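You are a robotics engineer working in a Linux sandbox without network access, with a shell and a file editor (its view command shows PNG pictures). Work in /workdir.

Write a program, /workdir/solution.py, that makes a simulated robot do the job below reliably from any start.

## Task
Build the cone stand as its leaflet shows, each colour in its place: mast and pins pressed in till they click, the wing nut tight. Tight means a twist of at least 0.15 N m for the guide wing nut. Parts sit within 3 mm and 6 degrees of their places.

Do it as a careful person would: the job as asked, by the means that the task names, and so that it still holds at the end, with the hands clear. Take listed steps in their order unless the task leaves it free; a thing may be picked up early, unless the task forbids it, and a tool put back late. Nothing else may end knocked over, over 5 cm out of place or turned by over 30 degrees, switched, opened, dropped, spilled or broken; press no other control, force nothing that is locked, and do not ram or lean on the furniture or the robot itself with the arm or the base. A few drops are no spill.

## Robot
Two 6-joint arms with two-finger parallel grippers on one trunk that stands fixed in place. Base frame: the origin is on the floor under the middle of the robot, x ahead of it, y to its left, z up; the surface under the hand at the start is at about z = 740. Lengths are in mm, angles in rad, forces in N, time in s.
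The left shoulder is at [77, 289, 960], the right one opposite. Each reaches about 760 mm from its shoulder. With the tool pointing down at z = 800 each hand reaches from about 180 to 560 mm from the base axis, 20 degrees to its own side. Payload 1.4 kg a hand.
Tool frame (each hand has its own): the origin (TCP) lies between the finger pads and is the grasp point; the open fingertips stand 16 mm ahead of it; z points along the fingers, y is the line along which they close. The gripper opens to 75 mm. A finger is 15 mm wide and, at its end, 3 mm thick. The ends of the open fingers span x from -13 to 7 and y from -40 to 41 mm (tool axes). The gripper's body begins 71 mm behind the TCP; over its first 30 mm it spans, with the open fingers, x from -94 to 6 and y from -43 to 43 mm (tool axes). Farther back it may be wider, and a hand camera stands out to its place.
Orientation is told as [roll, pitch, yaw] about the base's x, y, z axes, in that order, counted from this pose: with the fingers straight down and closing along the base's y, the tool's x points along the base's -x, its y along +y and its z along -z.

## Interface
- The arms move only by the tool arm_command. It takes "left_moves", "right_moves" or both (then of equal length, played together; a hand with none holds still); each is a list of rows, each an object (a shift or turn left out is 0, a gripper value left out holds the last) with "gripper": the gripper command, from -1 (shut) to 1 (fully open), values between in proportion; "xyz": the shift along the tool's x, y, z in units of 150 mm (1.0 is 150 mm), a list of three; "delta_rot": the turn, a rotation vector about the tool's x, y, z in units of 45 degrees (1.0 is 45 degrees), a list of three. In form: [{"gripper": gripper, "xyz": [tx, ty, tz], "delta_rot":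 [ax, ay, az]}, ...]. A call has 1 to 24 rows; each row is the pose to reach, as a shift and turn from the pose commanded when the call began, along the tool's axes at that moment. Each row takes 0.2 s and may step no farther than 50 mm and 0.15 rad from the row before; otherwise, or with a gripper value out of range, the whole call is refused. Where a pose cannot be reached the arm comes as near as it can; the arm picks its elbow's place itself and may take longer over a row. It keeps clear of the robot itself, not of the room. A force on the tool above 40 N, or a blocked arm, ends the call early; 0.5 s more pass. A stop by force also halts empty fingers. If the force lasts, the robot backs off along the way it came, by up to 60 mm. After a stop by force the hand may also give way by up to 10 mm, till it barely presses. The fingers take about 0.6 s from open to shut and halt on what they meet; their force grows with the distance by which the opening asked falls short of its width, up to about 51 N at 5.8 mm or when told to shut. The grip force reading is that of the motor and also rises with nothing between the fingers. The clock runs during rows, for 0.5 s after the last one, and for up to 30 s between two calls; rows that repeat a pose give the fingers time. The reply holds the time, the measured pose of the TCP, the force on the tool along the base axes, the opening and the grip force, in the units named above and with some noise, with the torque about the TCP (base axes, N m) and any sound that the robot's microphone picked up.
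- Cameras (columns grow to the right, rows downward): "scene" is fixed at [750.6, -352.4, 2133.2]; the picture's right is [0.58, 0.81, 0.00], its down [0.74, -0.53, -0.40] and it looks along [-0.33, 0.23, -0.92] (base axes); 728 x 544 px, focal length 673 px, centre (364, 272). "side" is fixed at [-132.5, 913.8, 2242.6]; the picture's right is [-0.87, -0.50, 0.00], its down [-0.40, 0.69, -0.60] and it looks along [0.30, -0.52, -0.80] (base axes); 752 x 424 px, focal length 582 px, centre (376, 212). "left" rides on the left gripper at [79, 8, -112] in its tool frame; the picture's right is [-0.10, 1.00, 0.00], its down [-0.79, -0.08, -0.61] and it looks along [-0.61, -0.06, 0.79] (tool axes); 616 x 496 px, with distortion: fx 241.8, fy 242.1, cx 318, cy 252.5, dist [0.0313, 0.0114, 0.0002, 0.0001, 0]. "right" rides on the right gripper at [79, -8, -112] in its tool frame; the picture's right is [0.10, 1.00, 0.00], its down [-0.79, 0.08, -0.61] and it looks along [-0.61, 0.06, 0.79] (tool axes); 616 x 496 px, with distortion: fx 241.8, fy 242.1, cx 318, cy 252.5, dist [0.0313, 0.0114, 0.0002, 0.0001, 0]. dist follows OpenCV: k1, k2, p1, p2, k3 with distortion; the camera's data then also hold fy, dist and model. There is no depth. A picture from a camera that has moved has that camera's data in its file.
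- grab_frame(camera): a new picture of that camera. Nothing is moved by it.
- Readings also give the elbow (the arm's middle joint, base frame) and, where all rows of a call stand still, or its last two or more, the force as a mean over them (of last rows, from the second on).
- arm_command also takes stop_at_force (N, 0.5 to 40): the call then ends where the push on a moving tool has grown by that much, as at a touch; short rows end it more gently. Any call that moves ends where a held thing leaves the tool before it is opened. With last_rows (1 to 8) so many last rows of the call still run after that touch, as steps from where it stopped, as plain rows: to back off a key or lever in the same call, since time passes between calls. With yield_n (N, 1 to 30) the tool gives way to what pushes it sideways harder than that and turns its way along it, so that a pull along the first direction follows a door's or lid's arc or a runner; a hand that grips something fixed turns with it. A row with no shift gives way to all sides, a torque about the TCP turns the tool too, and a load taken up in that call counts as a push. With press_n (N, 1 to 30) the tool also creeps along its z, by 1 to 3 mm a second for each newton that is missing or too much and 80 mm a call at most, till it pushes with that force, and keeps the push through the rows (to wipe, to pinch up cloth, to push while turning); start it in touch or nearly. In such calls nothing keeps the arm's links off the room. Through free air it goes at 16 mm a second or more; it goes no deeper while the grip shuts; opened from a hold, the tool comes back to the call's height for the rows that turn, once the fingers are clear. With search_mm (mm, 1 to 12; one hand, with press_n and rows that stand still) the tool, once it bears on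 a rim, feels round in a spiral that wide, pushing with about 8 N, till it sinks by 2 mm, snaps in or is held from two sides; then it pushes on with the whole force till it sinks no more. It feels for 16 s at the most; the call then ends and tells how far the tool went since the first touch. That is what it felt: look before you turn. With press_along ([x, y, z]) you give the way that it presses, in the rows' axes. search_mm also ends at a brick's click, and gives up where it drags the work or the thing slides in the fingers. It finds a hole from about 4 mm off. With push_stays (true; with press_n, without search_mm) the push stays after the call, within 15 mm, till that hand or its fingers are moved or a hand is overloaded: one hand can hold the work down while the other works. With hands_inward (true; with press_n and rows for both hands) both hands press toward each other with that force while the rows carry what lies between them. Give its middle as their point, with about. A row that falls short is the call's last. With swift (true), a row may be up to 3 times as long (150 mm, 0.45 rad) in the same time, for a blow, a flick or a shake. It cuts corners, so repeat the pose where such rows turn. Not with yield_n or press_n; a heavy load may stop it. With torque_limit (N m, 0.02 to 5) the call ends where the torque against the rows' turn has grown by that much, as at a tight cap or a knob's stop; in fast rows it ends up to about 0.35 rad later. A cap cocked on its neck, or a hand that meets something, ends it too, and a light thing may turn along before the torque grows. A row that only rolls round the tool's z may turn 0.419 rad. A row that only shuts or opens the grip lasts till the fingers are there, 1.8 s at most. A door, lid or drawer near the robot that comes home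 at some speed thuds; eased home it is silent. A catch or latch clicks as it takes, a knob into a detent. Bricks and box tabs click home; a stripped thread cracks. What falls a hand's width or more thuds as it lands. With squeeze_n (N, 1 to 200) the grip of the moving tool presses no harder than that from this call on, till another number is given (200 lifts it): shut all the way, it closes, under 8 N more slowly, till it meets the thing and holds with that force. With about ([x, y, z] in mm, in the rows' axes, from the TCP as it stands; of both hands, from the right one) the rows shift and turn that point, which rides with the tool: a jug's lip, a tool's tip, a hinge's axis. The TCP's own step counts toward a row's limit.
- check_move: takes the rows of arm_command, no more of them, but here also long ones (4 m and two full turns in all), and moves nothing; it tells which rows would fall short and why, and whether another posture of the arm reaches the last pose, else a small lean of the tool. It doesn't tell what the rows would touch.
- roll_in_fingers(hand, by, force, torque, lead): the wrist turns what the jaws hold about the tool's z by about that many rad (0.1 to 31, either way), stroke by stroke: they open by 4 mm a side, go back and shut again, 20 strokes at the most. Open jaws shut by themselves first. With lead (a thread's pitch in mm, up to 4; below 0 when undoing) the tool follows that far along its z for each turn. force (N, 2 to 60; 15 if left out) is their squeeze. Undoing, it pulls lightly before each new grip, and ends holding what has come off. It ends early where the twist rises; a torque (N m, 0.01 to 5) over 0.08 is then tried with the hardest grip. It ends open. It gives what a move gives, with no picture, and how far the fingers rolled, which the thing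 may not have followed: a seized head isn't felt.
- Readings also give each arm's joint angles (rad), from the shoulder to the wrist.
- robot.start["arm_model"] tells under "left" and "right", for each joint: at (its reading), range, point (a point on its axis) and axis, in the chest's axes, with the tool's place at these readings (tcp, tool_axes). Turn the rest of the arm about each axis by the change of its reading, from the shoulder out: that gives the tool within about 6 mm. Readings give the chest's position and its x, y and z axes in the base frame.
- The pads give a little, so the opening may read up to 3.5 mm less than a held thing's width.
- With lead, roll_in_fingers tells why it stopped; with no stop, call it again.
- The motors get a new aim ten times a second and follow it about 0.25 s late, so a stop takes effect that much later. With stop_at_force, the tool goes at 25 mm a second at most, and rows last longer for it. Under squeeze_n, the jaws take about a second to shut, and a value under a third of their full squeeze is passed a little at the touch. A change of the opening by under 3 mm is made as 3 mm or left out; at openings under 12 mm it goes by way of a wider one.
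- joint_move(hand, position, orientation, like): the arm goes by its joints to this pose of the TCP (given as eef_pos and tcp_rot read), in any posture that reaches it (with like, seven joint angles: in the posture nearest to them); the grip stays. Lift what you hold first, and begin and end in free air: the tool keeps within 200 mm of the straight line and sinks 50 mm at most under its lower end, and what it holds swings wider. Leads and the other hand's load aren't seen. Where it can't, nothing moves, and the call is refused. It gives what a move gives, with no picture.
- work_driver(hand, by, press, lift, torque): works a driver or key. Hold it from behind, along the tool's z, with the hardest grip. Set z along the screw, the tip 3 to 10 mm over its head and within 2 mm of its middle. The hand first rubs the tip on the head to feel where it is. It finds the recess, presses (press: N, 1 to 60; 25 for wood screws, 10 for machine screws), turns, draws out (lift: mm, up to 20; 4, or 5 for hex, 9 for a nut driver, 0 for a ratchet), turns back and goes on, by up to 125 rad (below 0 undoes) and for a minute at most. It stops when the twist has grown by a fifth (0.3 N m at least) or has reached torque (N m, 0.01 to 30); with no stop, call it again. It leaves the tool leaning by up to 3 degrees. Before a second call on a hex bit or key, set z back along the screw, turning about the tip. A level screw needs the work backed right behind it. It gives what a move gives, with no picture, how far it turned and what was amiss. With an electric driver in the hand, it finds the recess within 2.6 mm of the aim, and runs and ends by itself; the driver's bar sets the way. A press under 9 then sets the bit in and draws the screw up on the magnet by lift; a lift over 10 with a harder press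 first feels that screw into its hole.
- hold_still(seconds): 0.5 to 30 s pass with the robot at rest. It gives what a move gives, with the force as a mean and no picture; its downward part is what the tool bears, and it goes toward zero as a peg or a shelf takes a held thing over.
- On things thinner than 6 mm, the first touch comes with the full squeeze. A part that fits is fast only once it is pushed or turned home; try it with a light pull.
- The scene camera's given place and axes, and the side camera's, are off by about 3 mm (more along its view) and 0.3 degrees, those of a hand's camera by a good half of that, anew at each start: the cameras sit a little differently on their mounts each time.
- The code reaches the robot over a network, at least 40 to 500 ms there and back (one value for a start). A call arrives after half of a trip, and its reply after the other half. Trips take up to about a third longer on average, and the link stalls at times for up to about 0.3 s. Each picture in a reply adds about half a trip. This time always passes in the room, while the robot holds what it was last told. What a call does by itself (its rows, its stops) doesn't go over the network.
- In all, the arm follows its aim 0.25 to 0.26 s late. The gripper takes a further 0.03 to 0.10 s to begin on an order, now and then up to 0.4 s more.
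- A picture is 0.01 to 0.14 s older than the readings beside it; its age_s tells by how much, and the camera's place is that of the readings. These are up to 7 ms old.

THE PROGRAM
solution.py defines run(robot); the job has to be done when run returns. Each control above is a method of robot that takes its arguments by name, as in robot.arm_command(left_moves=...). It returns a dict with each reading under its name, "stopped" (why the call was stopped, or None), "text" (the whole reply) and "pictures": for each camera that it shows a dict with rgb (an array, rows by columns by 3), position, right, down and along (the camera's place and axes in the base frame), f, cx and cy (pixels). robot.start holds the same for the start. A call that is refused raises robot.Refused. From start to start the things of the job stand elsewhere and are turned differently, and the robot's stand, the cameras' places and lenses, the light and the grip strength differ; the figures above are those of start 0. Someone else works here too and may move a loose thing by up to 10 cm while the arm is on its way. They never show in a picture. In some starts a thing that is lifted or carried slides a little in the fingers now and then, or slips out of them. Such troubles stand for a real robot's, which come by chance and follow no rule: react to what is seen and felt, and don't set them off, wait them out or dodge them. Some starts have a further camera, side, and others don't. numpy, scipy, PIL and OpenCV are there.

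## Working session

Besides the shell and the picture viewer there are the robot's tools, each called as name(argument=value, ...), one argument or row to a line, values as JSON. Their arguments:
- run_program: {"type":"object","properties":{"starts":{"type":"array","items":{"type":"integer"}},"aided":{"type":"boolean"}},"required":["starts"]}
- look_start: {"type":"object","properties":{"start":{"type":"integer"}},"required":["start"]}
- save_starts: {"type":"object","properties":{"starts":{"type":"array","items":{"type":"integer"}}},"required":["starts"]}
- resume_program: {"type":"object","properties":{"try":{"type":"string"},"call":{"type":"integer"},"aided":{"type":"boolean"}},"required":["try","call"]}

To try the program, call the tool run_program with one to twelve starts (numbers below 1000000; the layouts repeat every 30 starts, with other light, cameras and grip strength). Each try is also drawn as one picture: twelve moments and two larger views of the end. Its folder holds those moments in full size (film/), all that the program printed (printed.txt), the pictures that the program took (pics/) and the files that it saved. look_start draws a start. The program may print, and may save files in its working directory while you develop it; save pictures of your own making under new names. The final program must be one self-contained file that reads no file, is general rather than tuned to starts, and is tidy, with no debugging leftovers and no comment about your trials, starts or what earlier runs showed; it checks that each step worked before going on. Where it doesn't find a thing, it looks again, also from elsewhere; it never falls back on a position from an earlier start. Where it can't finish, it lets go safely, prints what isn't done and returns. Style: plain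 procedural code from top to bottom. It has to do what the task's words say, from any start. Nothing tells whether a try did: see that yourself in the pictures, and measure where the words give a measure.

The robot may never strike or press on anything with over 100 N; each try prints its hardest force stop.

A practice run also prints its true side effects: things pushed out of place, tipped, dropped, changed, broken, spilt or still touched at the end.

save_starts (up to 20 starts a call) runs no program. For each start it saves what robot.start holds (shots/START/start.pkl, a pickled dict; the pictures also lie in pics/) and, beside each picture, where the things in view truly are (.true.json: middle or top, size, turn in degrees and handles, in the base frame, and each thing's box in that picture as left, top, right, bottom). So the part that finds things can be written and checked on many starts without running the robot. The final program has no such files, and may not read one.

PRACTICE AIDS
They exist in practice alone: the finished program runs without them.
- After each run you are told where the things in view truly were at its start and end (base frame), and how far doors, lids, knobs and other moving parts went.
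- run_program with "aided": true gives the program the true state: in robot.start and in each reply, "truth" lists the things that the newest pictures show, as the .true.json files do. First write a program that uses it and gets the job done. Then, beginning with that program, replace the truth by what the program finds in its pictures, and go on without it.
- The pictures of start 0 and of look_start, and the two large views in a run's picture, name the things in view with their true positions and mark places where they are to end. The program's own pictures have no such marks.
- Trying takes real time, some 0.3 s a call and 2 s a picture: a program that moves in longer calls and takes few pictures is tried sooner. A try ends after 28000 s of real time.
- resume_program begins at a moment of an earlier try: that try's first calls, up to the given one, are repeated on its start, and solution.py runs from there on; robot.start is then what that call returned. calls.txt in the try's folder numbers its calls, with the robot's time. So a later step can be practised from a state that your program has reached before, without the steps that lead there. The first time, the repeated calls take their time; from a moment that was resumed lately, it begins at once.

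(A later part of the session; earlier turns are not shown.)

View /workdir/dev/m1.png

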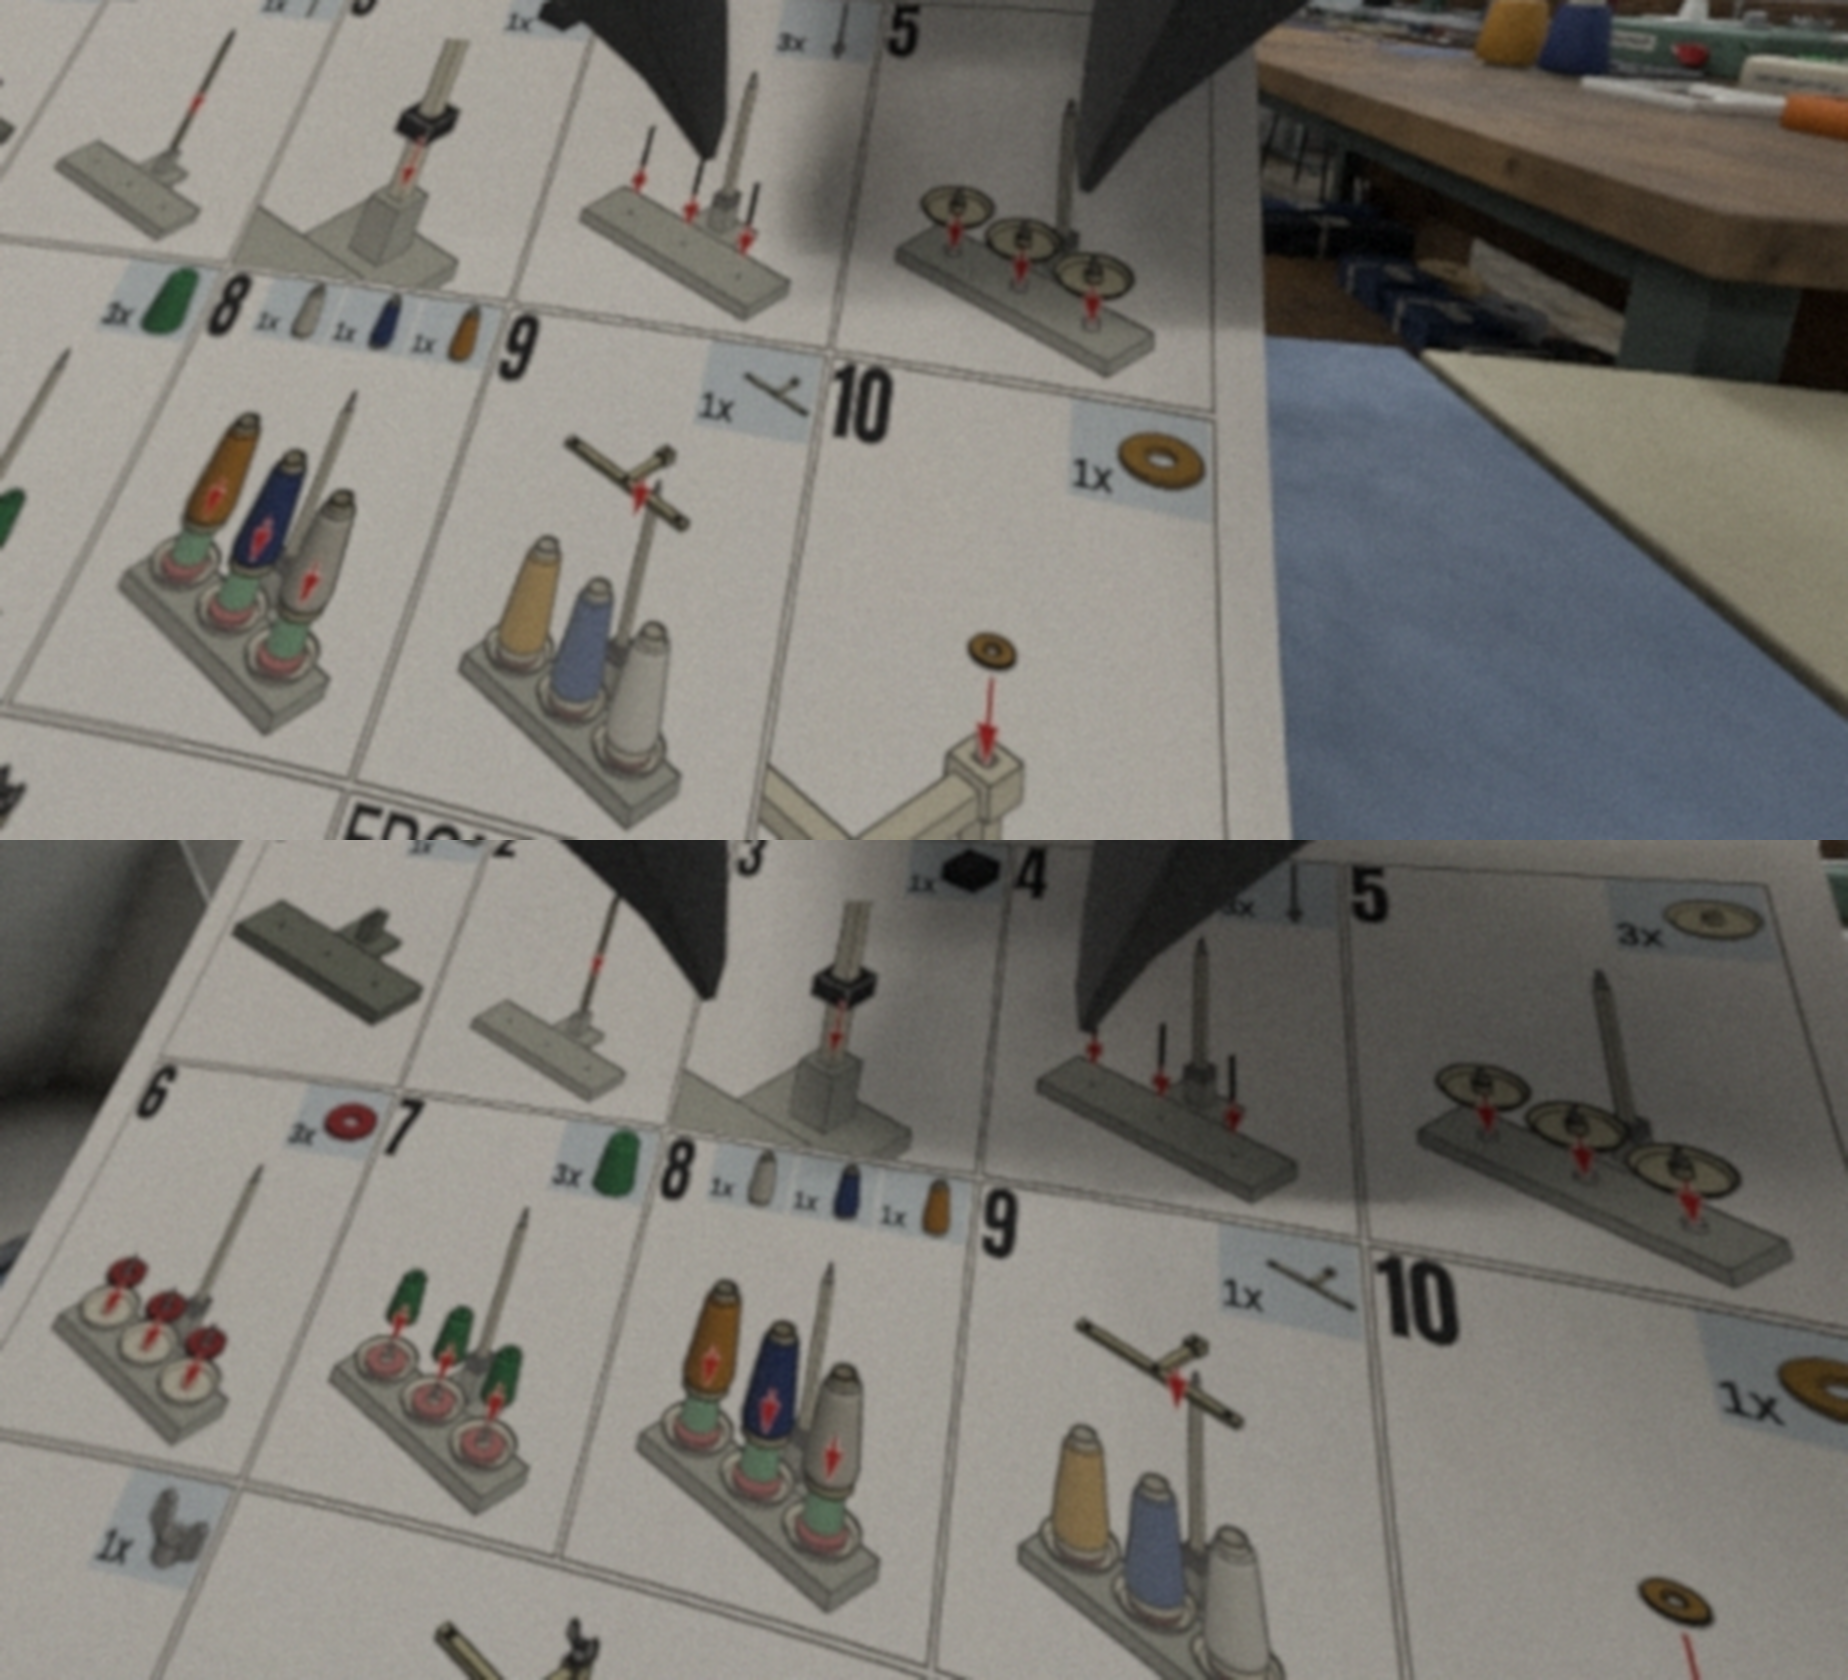

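View /workdir/dev/m2.png

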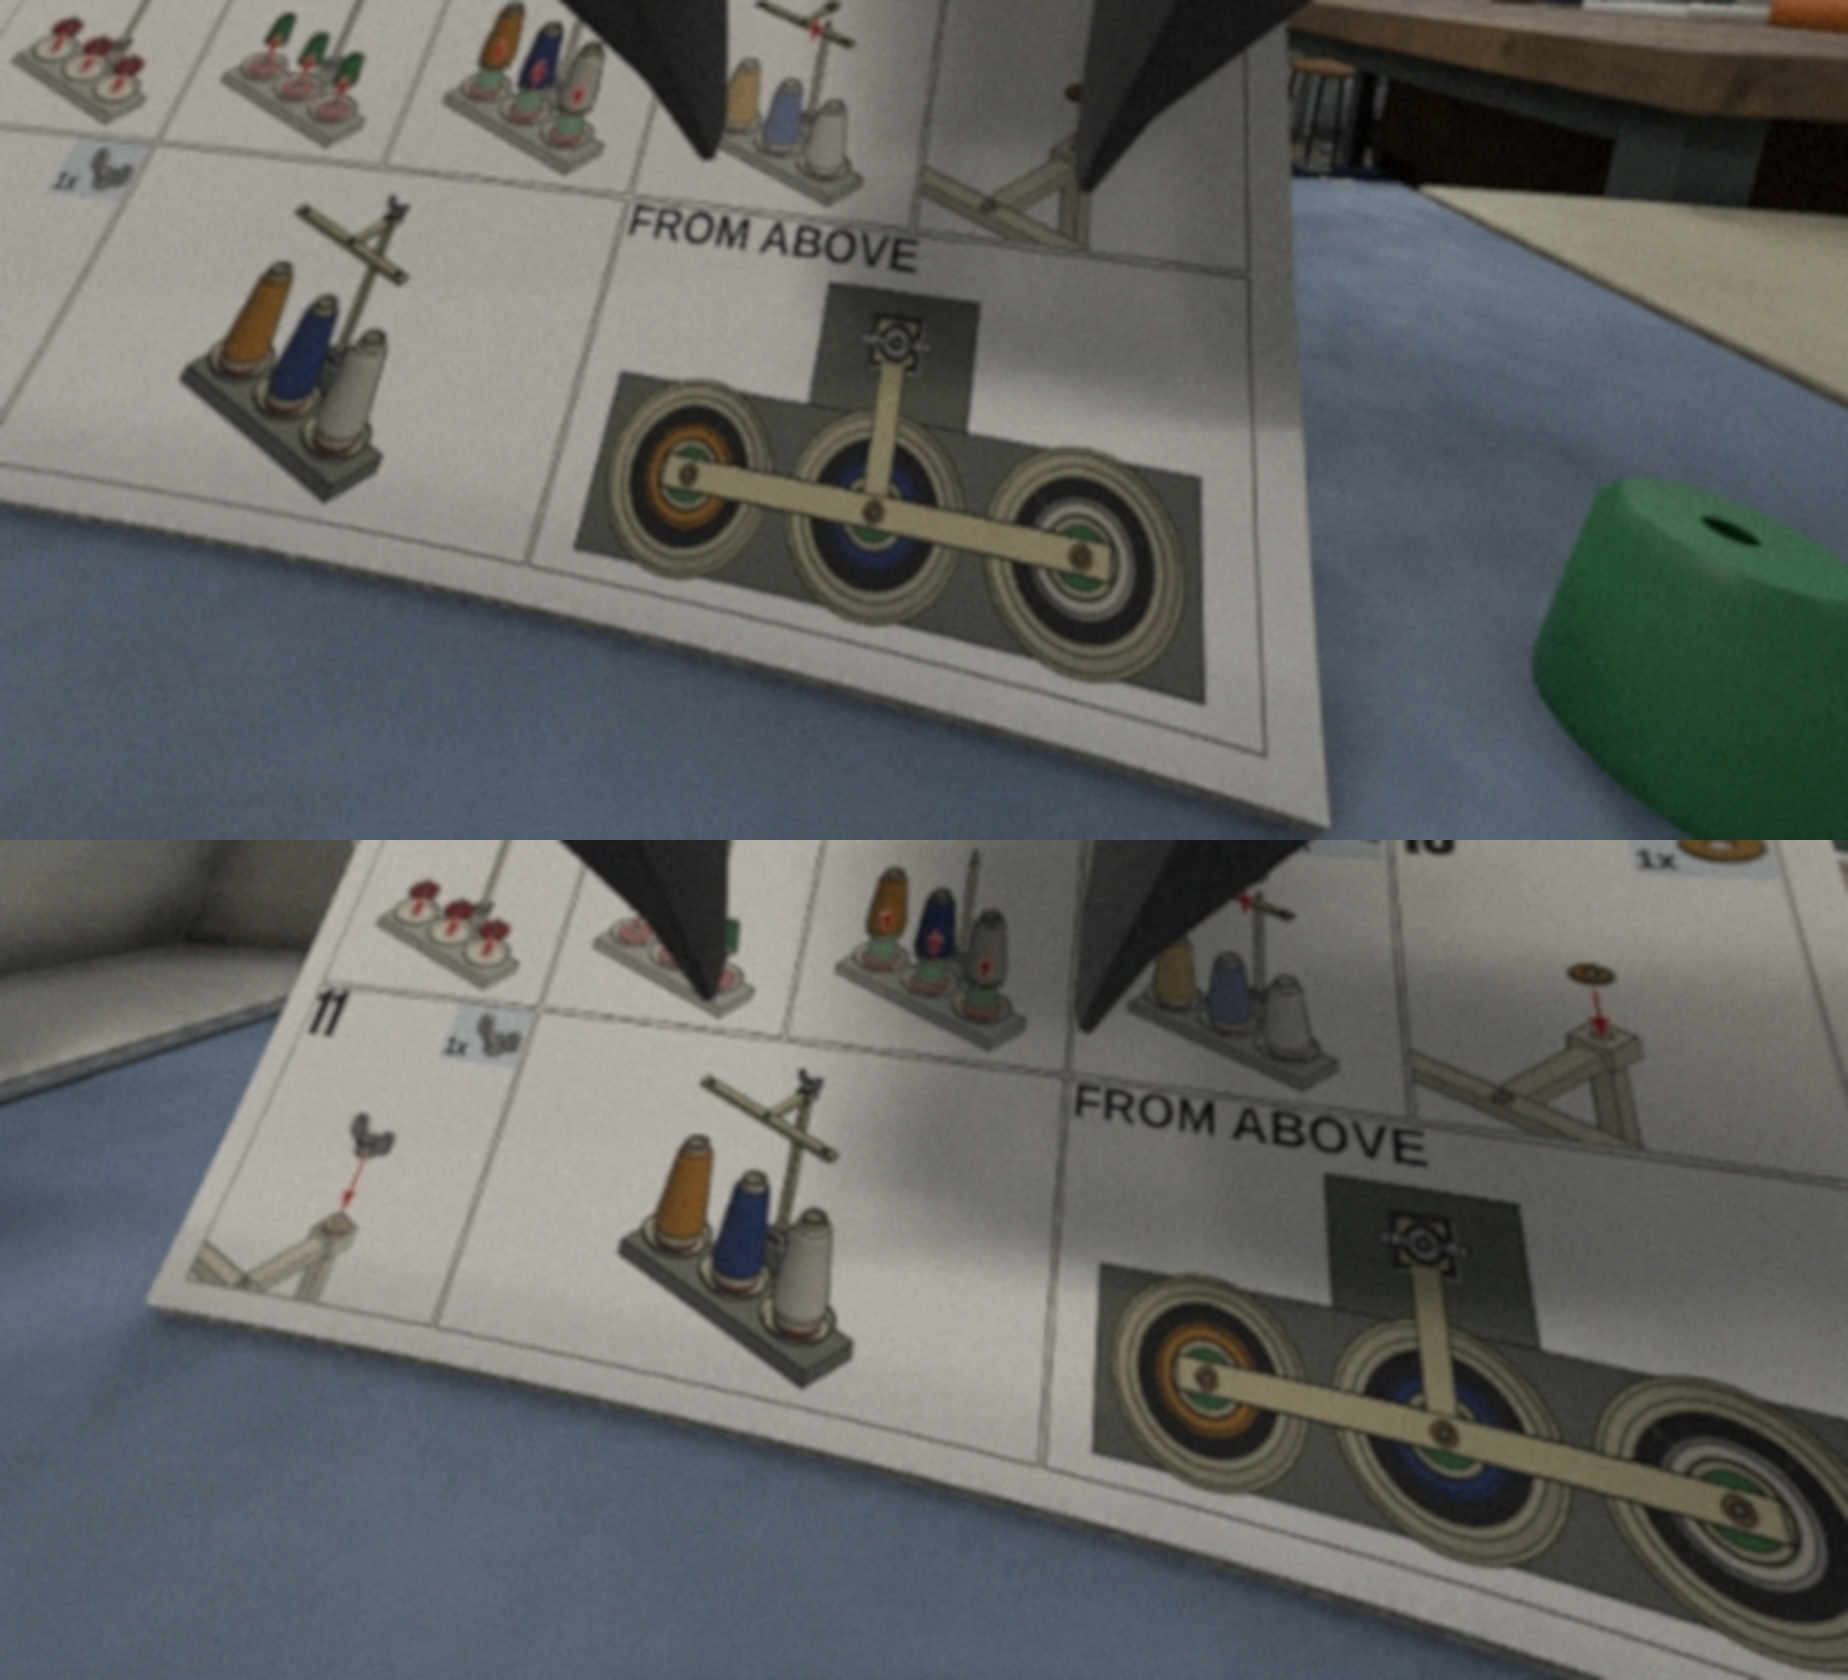

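```bash
cd /workdir; python3 - <<'E'
import cv2,numpy as np
ims=[]
for n in ('020','022','025'):
    i=cv2.imread(f'runs/004_start0/pics/{n}_right.png')
    ims.append(cv2.resize(i[:270],None,fx=2.5,fy=2.5,interpolation=cv2.INTER_LANCZOS4))
cv2.imwrite('dev/m1.png',np.vstack(ims))
E
```

```text
(no output)
```

View /workdir/dev/m1.png

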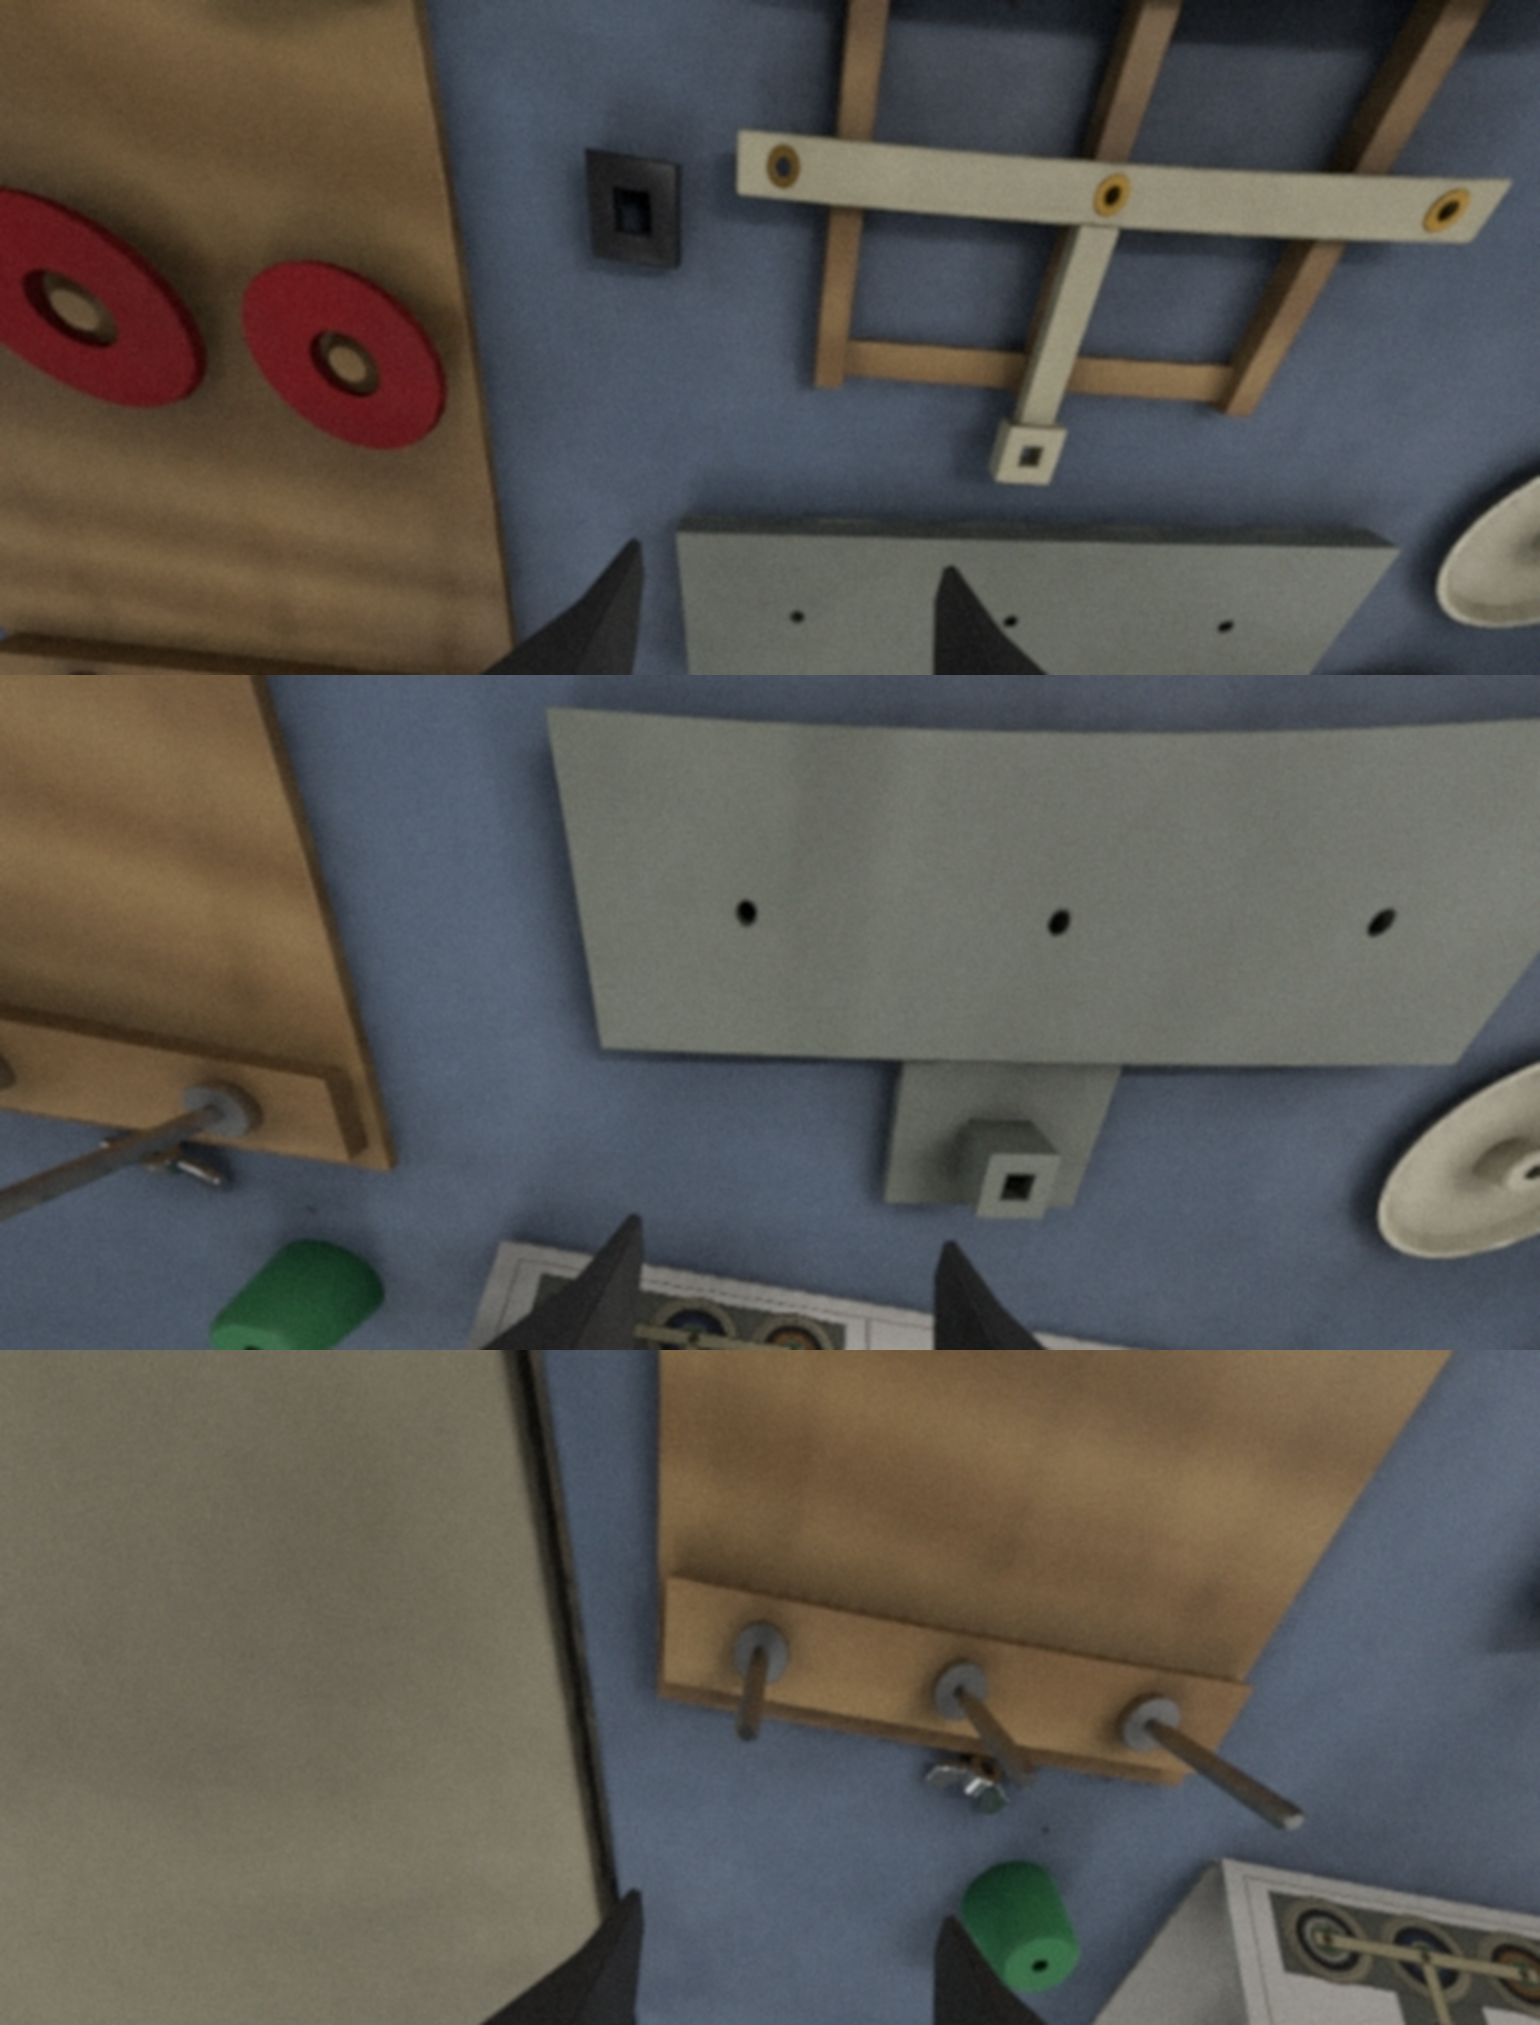

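```bash
cd /workdir; cat > dev/k0.py <<'E'
import pickle,numpy as np
from scipy.spatial.transform import Rotation as Rot
np.set_printoptions(precision=3,suppress=True,linewidth=150)
def zero(m):
    # bring model to q=0
    idx=[0,1,3,4,5,6]
    P=[np.array(m['point'][i]) for i in idx];A=[np.array(m['axis'][i]) for i in idx];q=[m['at'][i] for i in idx]
    t=np.array(m['tcp']);T=np.array(m['tool_axes']).T
    for j in range(6):
        R=Rot.from_rotvec(-q[j]*A[j]/np.linalg.norm(A[j])).as_matrix()
        for k in range(j+1,6): P[k]=P[j]+R@(P[k]-P[j]);A[k]=R@A[k]
        t=P[j]+R@(t-P[j]);T=R@T
    return P,A,t,T
for s in (0,1,7):
    d=pickle.load(open(f'shots/{s}/start.pkl','rb'))
    for h in('left','right'):
        P,A,t,T=zero(d['arm_model'][h])
        print(s,h);print(np.hstack([np.array(P),np.array(A)]));print(t);print(T.ravel())
E
python3 dev/k0.py; cat runs/004_start0/pics/022_right.json; python3 - <<'E'
import pickle,numpy as np
from scipy.spatial.transform import Rotation as Rot
R0=np.diag([-1.,1,-1])
np.set_printoptions(precision=4,suppress=True,linewidth=150)
for s in range(0,30,4):
    d=pickle.load(open(f'/workdir/shots/{s}/start.pkl','rb'))
    for h in('left','right'):
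        R=Rot.from_euler('xyz',d[h+'_tcp_rot']).as_matrix()@R0;c=d['pictures'][h]
        print(s,h,R.T@(c['position']-d[h+'_eef_pos']),R.T@c['right'],R.T@c['along'],c['f'],c['cx'],c['cy'],c['dist'])
E
```

```text
0 left
[[ 60.    300.    -40.9     0.      0.     -1.   ]
 [ 80.026 300.008   0.     -0.      1.      0.   ]
 [ 79.985 299.994 264.031  -0.      1.      0.   ]
 [ 20.042 299.965 508.995  -0.      1.     -0.   ]
 [-19.473 300.012 582.916  -1.     -0.     -0.   ]
 [ 19.961 264.637 582.948  -0.      1.     -0.   ]]
[ 64.046 133.629 582.964]
[ 1. -0.  0.  0.  0. -1. -0.  1.  0.]
0 right
[[  60.    -300.     -40.9      0.       0.       1.   ]
 [  79.958 -299.956   -0.      -0.       1.       0.   ]
 [  79.959 -299.988  264.022   -0.       1.      -0.   ]
 [  19.971 -299.998  508.997   -0.       1.       0.   ]
 [ -19.534 -299.976  582.95     1.       0.      -0.   ]
 [  19.971 -264.622  582.998   -0.       1.       0.   ]]
[  63.961 -133.647  582.98 ]
[ 1.  0. -0.  0.  0.  1.  0. -1.  0.]
1 left
[[ 60.    300.    -40.9     0.      0.     -1.   ]
 [ 79.981 299.994   0.      0.      1.      0.   ]
 [ 79.951 300.002 264.03    0.      1.     -0.   ]
 [ 19.993 299.981 509.062   0.      1.      0.   ]
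 [-19.481 299.988 583.073  -1.      0.     -0.   ]
 [ 20.033 264.696 583.068  -0.      1.      0.   ]]
[ 63.963 133.734 583.024]
[ 1.  0.  0.  0. -0. -1. -0.  1. -0.]
1 right
[[  60.    -300.     -40.9      0.       0.       1.   ]
 [  80.    -299.966    0.       0.       1.       0.   ]
 [  80.052 -300.023  264.048    0.       1.      -0.   ]
 [  20.078 -299.952  508.978    0.       1.       0.   ]
 [ -19.457 -299.982  583.013    1.      -0.       0.   ]
 [  20.076 -264.717  583.025    0.       1.       0.   ]]
[  64.002 -133.652  583.067]
[ 1.  0.  0.  0.  0.  1.  0. -1.  0.]
7 left
[[ 60.    300.    -40.9     0.      0.     -1.   ]
 [ 79.986 300.006   0.     -0.      1.      0.   ]
 [ 79.98  299.984 264.037  -0.      1.      0.   ]
 [ 19.973 300.011 509.024  -0.      1.      0.   ]
 [-19.587 300.021 583.046  -1.     -0.     -0.   ]
 [ 19.954 264.741 583.017   0.      1.      0.   ]]
[ 63.905 133.654 583.022]
[ 1.  0. -0.  0. -0. -1. -0.  1. -0.]
7 right
[[  60.    -300.     -40.9      0.       0.       1.   ]
 [  80.    -299.978    0.      -0.       1.       0.   ]
 [  80.008 -299.974  264.048   -0.       1.      -0.   ]
 [  20.119 -299.942  509.075   -0.       1.      -0.   ]
 [ -19.386 -299.999  583.034    1.       0.      -0.   ]
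 [  20.151 -264.648  583.049   -0.       1.       0.   ]]
[  64.154 -133.711  583.003]
[ 1. -0. -0.  0.  0.  1. -0. -1.  0.]
{"position": [386.3, -163.0, 975.0], "right": [-0.0989, 0.9951, -0.0009], "down": [0.7786, 0.0779, 0.6227], "along": [0.6197, 0.0609, -0.7825], "f": 241.8, "cx": 318.0, "cy": 252.5, "fy": 242.1, "dist": [0.0313, 0.0114, 0.0002, 0.0001, 0], "model": "radial", "age_s": 0.038}0 left [  78.8643    8.0211 -111.857 ] [-0.0986  0.9951 -0.0007] [-0.6083 -0.0597  0.7915] 241.8 318.0 252.5 [0.0313 0.0114 0.0002 0.0001 0.    ]
0 right [  79.3      -8.3898 -112.2801] [ 0.0976  0.9952 -0.0001] [-0.6097  0.06    0.7904] 241.8 318.0 252.5 [0.0313 0.0114 0.0002 0.0001 0.    ]
4 left [  79.2045    7.7352 -111.5505] [-0.0976  0.9952 -0.0022] [-0.6093 -0.058   0.7908] 241.8 318.0 252.5 [0.0313 0.0114 0.0002 0.0001 0.    ]
4 right [  79.336    -8.4328 -112.8646] [ 0.098   0.9951 -0.0028] [-0.6104  0.0622  0.7897] 241.8 318.0 252.5 [0.0313 0.0114 0.0002 0.0001 0.    ]
8 left [  78.9623    7.8597 -111.9177] [-0.0968  0.9953  0.0021] [-0.6082 -0.0609  0.7914] 241.8 318.0 252.5 [0.0313 0.0114 0.0002 0.0001 0.    ]
8 right [  78.7541   -8.4264 -112.3656] [0.0983 0.9951 0.0002] [-0.6077  0.0598  0.792 ] 241.8 318.0 252.5 [0.0313 0.0114 0.0002 0.0001 0.    ]
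12 left [  78.6564    7.8125 -111.8875] [-0.0969  0.9952  0.0011] [-0.6087 -0.0602  0.791 ] 241.8 318.0 252.5 [0.0313 0.0114 0.0002 0.0001 0.    ]
12 right [  79.2938   -8.0514 -112.9532] [ 0.0982  0.9952 -0.0001] [-0.61    0.0603  0.7901] 241.8 318.0 252.5 [0.0313 0.0114 0.0002 0.0001 0.    ]
16 left [  78.9114    7.6031 -111.514 ] [-0.0973  0.9952 -0.0011] [-0.609  -0.0587  0.791 ] 241.8 318.0 252.5 [0.0313 0.0114 0.0002 0.0001 0.    ]
16 right [  79.3251   -8.0557 -112.7018] [ 0.0983  0.9952 -0.0014] [-0.6099  0.0613  0.7901] 241.8 318.0 252.5 [0.0313 0.0114 0.0002 0.0001 0.    ]
20 left [  78.9354    7.5679 -111.6813] [-0.097   0.9952 -0.0003] [-0.6095 -0.0592  0.7906] 241.8 318.0 252.5 [0.0313 0.0114 0.0002 0.0001 0.    ]
20 right [  79.0738   -8.517  -112.4781] [ 0.0981  0.9952 -0.0008] [-0.6091  0.0606  0.7907] 241.8 318.0 252.5 [0.0313 0.0114 0.0002 0.0001 0.    ]
24 left [  78.668     7.4793 -111.7319] [-0.098   0.9952 -0.0003] [-0.6086 -0.0597  0.7912] 241.8 318.0 252.5 [0.0313 0.0114 0.0002 0.0001 0.    ]
24 right [  78.8356   -8.1727 -112.6473] [ 0.0976  0.9952 -0.0009] [-0.608   0.0605  0.7917] 241.8 318.0 252.5 [0.0313 0.0114 0.0002 0.0001 0.    ]
28 left [  78.9       7.7179 -111.7568] [-0.0988  0.9951  0.0014] [-0.6095 -0.0617  0.7904] 241.8 318.0 252.5 [0.0313 0.0114 0.0002 0.0001 0.    ]
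28 right [  78.8495   -8.1446 -112.5529] [0.0964 0.9953 0.0003] [-0.6095  0.0587  0.7907] 241.8 318.0 252.5 [0.0313 0.0114 0.0002 0.0001 0.    ]
```

```bash
cd /workdir; cat > dev/kin.py <<'E'
import numpy as np
from scipy.spatial.transform import Rotation as Rot
SIDE={'left':1.0,'right':-1.0}
Q_LO=np.array([-2.583,-1.535,0.035,-1.535,0.035,-2.059]);Q_HI=np.array([3.019,2.059,3.054,1.535,3.106,2.059])
def rx(a): c,s=np.cos(a),np.sin(a); return np.array([[1,0,0],[0,c,-s],[0,s,c]])
def ry(a): c,s=np.cos(a),np.sin(a); return np.array([[c,0,s],[0,1,0],[-s,0,c]])
def rz(a): c,s=np.cos(a),np.sin(a); return np.array([[c,-s,0],[s,c,0],[0,0,1]])
def frame(R=np.eye(3),p=(0,0,0)):
    T=np.eye(4);T[:3,:3]=R;T[:3,3]=p;return T
def links(h,q):
    s=SIDE[h]
    a=frame(rz(-s*q[0]),(60,300*s,960))
    b=a@frame(ry(q[1]),(20,0,0))
    c=b@frame(ry(q[2]),(0,0,264))
    d=c@frame(ry(q[3]),(-60,0,245))
    e=d@frame(rx(-s*q[4]),(0,0,74))
    f=e@frame(ry(q[5]))
    t=f@frame(np.array([[1,0,0],[0,0,-s],[0,s,0]]),(44,-s*166.3,0))
    return [a,b,c,d,e,f,t]
def fk(h,q): return links(h,q)[-1]
def ik(h,T):
    s=SIDE[h];x,z=T[:3,0],T[:3,2]
    W=T[:3,3]-166.3*z-44*x-(60,300*s,960)
    yaw=np.arctan2(W[1],W[0]);B=rz(-yaw);W=B@W;x=B@x;z=B@z
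    q5=np.arccos(np.clip(-s*z[1],-1,1));pitch=np.arctan2(z[0],z[2])
    xe=(ry(pitch)@rx(-s*q5)).T@x;q6=np.arctan2(-xe[2],xe[0])
    u,w=W[0]-20-74*np.sin(pitch),W[2]-74*np.cos(pitch)
    L=np.hypot(60,245);off=np.arctan2(60,245)
    c=(u*u+w*w-264**2-L*L)/(2*264*L)
    if abs(c)>1: return None
    e=np.arccos(c);q2=np.arctan2(u,w)-np.arctan2(L*np.sin(e),264+L*c);q3=e+off
    q4=(pitch-q2-q3+np.pi)%(2*np.pi)-np.pi
    return np.array([-s*yaw,q2,q3,q4,q5,q6])
def margin(q):
    if q is None: return -1
    return min((q-Q_LO).min(),(Q_HI-q).min(),(q[2]-0.24)*0.4)
R0=np.diag([-1.,1,-1])
def tool(p,yaw,pitch,roll=0): return frame(rz(yaw)@ry(-pitch)@R0@rz(roll),p)
E
cat > dev/k1.py <<'E'
from kin import *
import pickle
np.set_printoptions(precision=3,suppress=True,linewidth=150)
d=pickle.load(open('../shots/0/start.pkl','rb'))
for h in SIDE:
    q=np.delete(d['arm_model'][h]['at'],2);T=fk(h,q);print(T[:3,3],d[h+'_eef_pos'],ik(h,T)-q, T[:3,:3].T-d['arm_model'][h]['tool_axes'])
print('min pitch (deg) to reach r (from J1 axis) at z; radial yaw | best any yaw')
for z in (750,770,800,850,900,950,1000,1030):
    row=[]
    for r in range(200,800,40):
        ok=[p for p in range(-30,95,5) if margin(ik('right',tool((60+r,-300,z),0,np.radians(p))))>0.1]
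        row.append(f'{ok[0]:3d}' if ok else '  -')
    print(z,' '.join(row))
print('   ',' '.join(f'{r:3d}' for r in range(200,800,40)))
for z in (750,800,900,950,1000,1030):
    print(z,[max([r for r in range(150,700,5) if margin(ik('right',tool((60+r,-300,z),np.radians(y),0)))>0.03]+[0]) for y in (0,45,90,110)])
E
cd dev; python3 k1.py
```

```text
[317.206 105.96  961.416] [317.3, 105.7, 961.4] [ 0.  0. -0. -0.  0. -0.] [[ 0.  0.  0.]
 [ 0. -0.  0.]
 [-0.  0.  0.]]
[ 350.362 -180.193  961.357] [350.5, -180.2, 961.5] [-0.  0. -0.  0.  0. -0.] [[ 0.  0.  0.]
 [ 0. -0.  0.]
 [-0.  0.  0.]]
min pitch (deg) to reach r (from J1 axis) at z; radial yaw | best any yaw
750 -30 -30 -30 -30 -25 -15 -10   0  10  20  30  40  50  65   -
770 -30 -30 -30 -30 -25 -15 -10   0  10  20  30  40  50  65   -
800 -30 -30 -30 -30 -20 -15  -5   0  10  20  30  40  50  65   -
850 -30 -30 -30 -20 -15 -10  -5   5  15  25  35  40  50  65  80
900 -30 -25 -20 -15 -10  -5   0  10  20  25  35  45  55  65  80
950 -15 -15 -10  -5   0   5  10  15  25  30  40  50  60  70  85
1000   0   0   0   5   5  10  15  20  30  35  45  55  65  75  90
1030  10  10  10  10  15  15  20  25  35  40  50  55  65  75   -
    200 240 280 320 360 400 440 480 520 560 600 640 680 720 760
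750 [490, 500, 530, 545]
800 [485, 495, 525, 540]
900 [450, 460, 490, 505]
950 [410, 420, 450, 465]
1000 [340, 350, 380, 395]
1030 [0, 0, 0, 0]
```

```bash
cd /workdir; cat > dev/lib1.py <<'E'
import cv2, pickle
S={};LOG=[]
def rpy2R(r): return Rot.from_euler('xyz',r).as_matrix()@R0
def joints(h): return np.delete(np.array(S['r'][h+'_joint angles'],float),2)
def pose(h): return frame(rpy2R(S['r'][h+'_tcp_rot']),S['r'][h+'_eef_pos'])
def init(robot):
    S['robot']=robot; S['r']=robot.start
    S['cmd']={h:pose(h) for h in SIDE}
def send(h,Ts,grip=None,**kw):
    for i in range(0,len(Ts),24):
        Ci=np.linalg.inv(S['cmd'][h]);rows=[]
        for T in Ts[i:i+24]:
            D=Ci@T;rows.append({'xyz':list(D[:3,3]/150),'delta_rot':list(Rot.from_matrix(D[:3,:3]).as_rotvec()/(np.pi/4))})
            if grip is not None: rows[-1]['gripper']=grip
        S['r']=S['robot'].arm_command(**{h+'_moves':rows},**kw);S['cmd'][h]=T
        if S['r']['stopped'] or 'out of reach' in S['r']['text']:
            print('STOP',S['r']['stopped'],[l for l in S['r']['text'].split('\n') if 'reach' in l]);S['cmd'][h]=pose(h);return False
    return True
def move(h,T,grip=None,step=35,astep=0.12,**kw):
    C=S['cmd'][h];d=T[:3,3]-C[:3,3];rv=Rot.from_matrix(C[:3,:3].T@T[:3,:3]).as_rotvec()
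    n=int(max(1,np.ceil(np.linalg.norm(d)/step),np.ceil(np.linalg.norm(rv)/astep)))
    Ts=[frame(C[:3,:3]@Rot.from_rotvec(rv*(i+1)/n).as_matrix(),C[:3,3]+d*(i+1)/n) for i in range(n)]
    if min(margin(ik(h,t)) for t in Ts)<0.02: print('unreachable',T[:3,3]);return False
    return send(h,Ts+[T],grip,**kw)
def snap(h,tag=''):
    p=S['robot'].grab_frame(camera=h)['pictures'][h]
    LOG.append(dict(h=h,tag=tag,pic=p,r={k:v for k,v in S['r'].items() if k not in('pictures',)},cmd=dict(S['cmd'])))
def dump(): pickle.dump(LOG,open('log.pkl','wb'))
E
cat > dev/e2.py <<'E'
def run(robot):
    init(robot); D=np.radians
    B=[t for t in robot.start['truth'] if t['name']=='stand base'][0]['centre'];bx,by=B[:2]
    # grippers seen by each other
    move('right',tool((330,-230,980),0,D(10)))
    move('left',tool((330,230,980),0,D(10)))
    move('right',tool((400,-130,960),0,D(30)))
    move('left',tool((380,60,960),D(-75),D(55)));snap('left','gripR')
    move('right',tool((430,-130,960),0,D(0)));snap('left','gripR')
    move('right',tool((430,-130,960),D(45),D(0)));snap('left','gripR')
    move('right',tool((430,-130,960),D(90),D(0)),grip=-1);move('right',S['cmd']['right']);snap('left','gripR');snap('right','closed')
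    move('right',tool((430,-130,900),D(0),D(30)),grip=0);snap('left','gripR');snap('right','half')
    move('left',tool((380,60,900),D(-75),D(65)));snap('left','gripR')
    move('left',tool((330,230,980),0,D(10)))
    move('right',tool((400,-130,960),0,D(30)),grip=1)
    rng=np.random.default_rng(0)
    for h,o in (('right','left'),('left','right')):
        move(o,tool((250,420*SIDE[o],980),D(20*SIDE[o]),D(10)))
        n=0
        while n<22:
            yaw=D(rng.uniform(-25,85))*-SIDE[h];pit=D(rng.uniform(-5,50));roll=D(rng.uniform(-15,15))
            T=tool((0,0,0),yaw,pit,roll);tgt=np.array([bx-20,by+rng.uniform(-60,60),760])
            a=T[:3,:3]@np.array([-0.3,0,0.95]);cam=tgt-a*rng.uniform(220,300)
            T[:3,3]=cam-T[:3,:3]@np.array([79,0,-112])
            if T[2,3]<(830 if h=='right' else 880) or T[2,3]<810+(T[0,3]-bx-60)*1.3 or cam[2]<900 or margin(ik(h,T))<0.08: continue
            if move(h,T): snap(h,'base');n+=1
        move(h,tool((330,200*SIDE[h],980),0,D(10)))
    dump()
E
cat dev/kin.py dev/lib1.py dev/e2.py > solution.py
```

```text
(no output)
```

run_program(
  starts=[0,3,15],
  aided=true,
)

```text
start 0: the program ran to its end; ended at 146 s after 110 calls; force stops 0; side effects: none; picture: runs/005_start0/film.png
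truly, at the start (base frame, mm): stand base middle [431.0, -78.0, 762.0], turned -87.0 degrees; cone dish middle [235.0, 117.0, 748.0], turned 106.0 degrees; felt pad middle [313.0, -329.0, 760.0], turned 175.0 degrees; cone holder middle [568.0, -363.0, 765.0], turned -36.0 degrees; topstitch cone middle [370.0, 242.0, 798.0], turned -61.0 degrees; cone dish middle [352.0, 139.0, 748.0], turned -178.0 degrees; felt pad middle [307.0, -401.0, 760.0], turned 175.0 degrees; cone holder middle [205.0, -298.0, 773.0], turned -157.0 degrees; topstitch cone middle [570.0, 265.0, 798.0], turned -121.0 degrees; cone dish middle [471.0, 130.0, 748.0], turned 180.0 degrees; felt pad middle [300.0, -472.0, 760.0], turned 175.0 degrees; cone holder middle [201.0, -472.0, 773.0], turned 108.0 degrees; topstitch cone middle [231.0, 228.0, 798.0], turned 128.0 degrees; mast collar middle [264.0, -235.0, 747.0], turned -93.0 degrees; thread guide middle [289.0, -95.0, 758.0], turned -90.0 degrees; brass washer middle [227.0, -393.0, 758.0], turned 175.0 degrees
truly, at the end (base frame, mm): stand base middle [431.0, -78.0, 762.0], turned -87.0 degrees; cone dish middle [235.0, 117.0, 748.0], turned 106.0 degrees; felt pad middle [313.0, -329.0, 760.0], turned 175.0 degrees; cone holder middle [568.0, -363.0, 765.0], turned -36.0 degrees; topstitch cone middle [370.0, 242.0, 798.0], turned -61.0 degrees; cone dish middle [352.0, 139.0, 748.0], turned -178.0 degrees; felt pad middle [307.0, -401.0, 760.0], turned 175.0 degrees; cone holder middle [205.0, -298.0, 773.0], turned -157.0 degrees; topstitch cone middle [570.0, 265.0, 798.0], turned -121.0 degrees; cone dish middle [471.0, 130.0, 748.0], turned 180.0 degrees; felt pad middle [300.0, -472.0, 760.0], turned 175.0 degrees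; cone holder middle [201.0, -472.0, 773.0], turned 108.0 degrees; topstitch cone middle [231.0, 228.0, 798.0], turned 128.0 degrees; mast collar middle [264.0, -235.0, 747.0], turned -93.0 degrees; thread guide middle [289.0, -95.0, 758.0], turned -90.0 degrees; brass washer middle [227.0, -393.0, 758.0], turned 175.0 degrees
unreachable [ 430. -130.  960.]
unreachable [ 430. -130.  960.]

start 3: the program ran to its end; ended at 156 s after 110 calls; force stops 0; side effects: none; picture: runs/005_start3/film.png
truly, at the start (base frame, mm): stand base middle [429.0, -93.0, 762.0], turned -93.0 degrees; cone dish middle [218.0, 126.0, 748.0], turned -180.0 degrees; felt pad middle [315.0, -313.0, 760.0], turned 180.0 degrees; cone holder middle [179.0, -462.0, 770.0], turned 10.0 degrees; topstitch cone middle [405.0, 239.0, 798.0], turned -74.0 degrees; cone dish middle [328.0, 125.0, 748.0], turned -168.0 degrees; felt pad middle [315.0, -385.0, 760.0], turned 180.0 degrees; cone holder middle [290.0, -237.0, 765.0], turned -116.0 degrees; topstitch cone middle [586.0, 243.0, 798.0], turned 143.0 degrees; cone dish middle [449.0, 134.0, 748.0], turned -172.0 degrees; felt pad middle [315.0, -457.0, 760.0], turned 180.0 degrees; cone holder middle [391.0, -481.0, 773.0], turned -79.0 degrees; topstitch cone middle [281.0, 239.0, 798.0], turned 165.0 degrees; mast collar middle [629.0, -419.0, 747.0], turned -117.0 degrees; thread guide middle [279.0, -81.0, 758.0], turned -91.0 degrees; brass washer middle [235.0, -385.0, 758.0], turned 180.0 degrees
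truly, at the end (base frame, mm): stand base middle [429.0, -93.0, 762.0], turned -93.0 degrees; cone dish middle [218.0, 126.0, 748.0], turned -180.0 degrees; felt pad middle [315.0, -313.0, 760.0], turned 180.0 degrees; cone holder middle [179.0, -462.0, 770.0], turned 10.0 degrees; topstitch cone middle [405.0, 239.0, 798.0], turned -74.0 degrees; cone dish middle [328.0, 125.0, 748.0], turned -168.0 degrees; felt pad middle [315.0, -385.0, 760.0], turned 180.0 degrees; cone holder middle [290.0, -237.0, 765.0], turned -116.0 degrees; topstitch cone middle [586.0, 243.0, 798.0], turned 143.0 degrees; cone dish middle [449.0, 134.0, 748.0], turned -172.0 degrees; felt pad middle [315.0, -457.0, 760.0], turned 180.0 degrees; cone holder middle [391.0, -481.0, 773.0], turned -79.0 degrees; topstitch cone middle [281.0, 239.0, 798.0], turned 165.0 degrees; mast collar middle [629.0, -419.0, 747.0], turned -117.0 degrees; thread guide middle [279.0, -81.0, 758.0], turned -91.0 degrees; brass washer middle [235.0, -385.0, 758.0], turned 180.0 degrees
unreachable [ 430. -130.  960.]
unreachable [ 430. -130.  960.]

start 15: the program ran to its end; ended at 129 s after 110 calls; force stops 0; side effects: tr leaflet was pushed out of place; picture: runs/005_start15/film.png
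truly, at the start (base frame, mm): stand base middle [434.0, -108.0, 762.0], turned -87.0 degrees; cone dish middle [249.0, 59.0, 748.0], turned -4.0 degrees; felt pad middle [315.0, -313.0, 760.0], turned 180.0 degrees; cone holder middle [241.0, -287.0, 773.0], turned -136.0 degrees; topstitch cone middle [414.0, 254.0, 798.0], turned 167.0 degrees; cone dish middle [355.0, 106.0, 748.0], turned 176.0 degrees; felt pad middle [315.0, -385.0, 760.0], turned 180.0 degrees; cone holder middle [402.0, -385.0, 773.0], turned 180.0 degrees; topstitch cone middle [529.0, 254.0, 798.0], turned 176.0 degrees; cone dish middle [500.0, 109.0, 748.0], turned -177.0 degrees; felt pad middle [315.0, -457.0, 760.0], turned 180.0 degrees; cone holder middle [654.0, -367.0, 765.0], turned 14.0 degrees; topstitch cone middle [253.0, 209.0, 798.0], turned -156.0 degrees; mast collar middle [217.0, -521.0, 747.0], turned 135.0 degrees; thread guide middle [281.0, -115.0, 758.0], turned -86.0 degrees; brass washer middle [235.0, -385.0, 758.0], turned 180.0 degrees
truly, at the end (base frame, mm): stand base middle [434.0, -108.0, 762.0], turned -87.0 degrees; cone dish middle [249.0, 59.0, 748.0], turned -4.0 degrees; felt pad middle [315.0, -313.0, 760.0], turned 180.0 degrees; cone holder middle [241.0, -287.0, 773.0], turned -136.0 degrees; topstitch cone middle [414.0, 254.0, 798.0], turned 167.0 degrees; cone dish middle [355.0, 106.0, 748.0], turned 176.0 degrees; felt pad middle [315.0, -385.0, 760.0], turned 180.0 degrees; cone holder middle [402.0, -385.0, 773.0], turned 180.0 degrees; topstitch cone middle [529.0, 254.0, 798.0], turned 176.0 degrees; cone dish middle [500.0, 109.0, 748.0], turned -177.0 degrees; felt pad middle [315.0, -457.0, 760.0], turned 180.0 degrees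; cone holder middle [654.0, -367.0, 765.0], turned 14.0 degrees; topstitch cone middle [253.0, 209.0, 798.0], turned -156.0 degrees; mast collar middle [217.0, -521.0, 747.0], turned 135.0 degrees; thread guide middle [281.0, -115.0, 758.0], turned -86.0 degrees; brass washer middle [235.0, -385.0, 758.0], turned 180.0 degrees
unreachable [ 430. -130.  960.]
unreachable [ 430. -130.  960.]
```

```bash
cd /workdir; ls runs runs/*start3; df -h . | tail -1
```

```text
runs:
002_start1
004_start0
005_start0
005_start15
005_start3

runs/005_start3:
calls.txt
film
film.png
log.pkl
pics
printed.txt
solution.py
/dev/vda        252G  1.8G   80G   3% /
```

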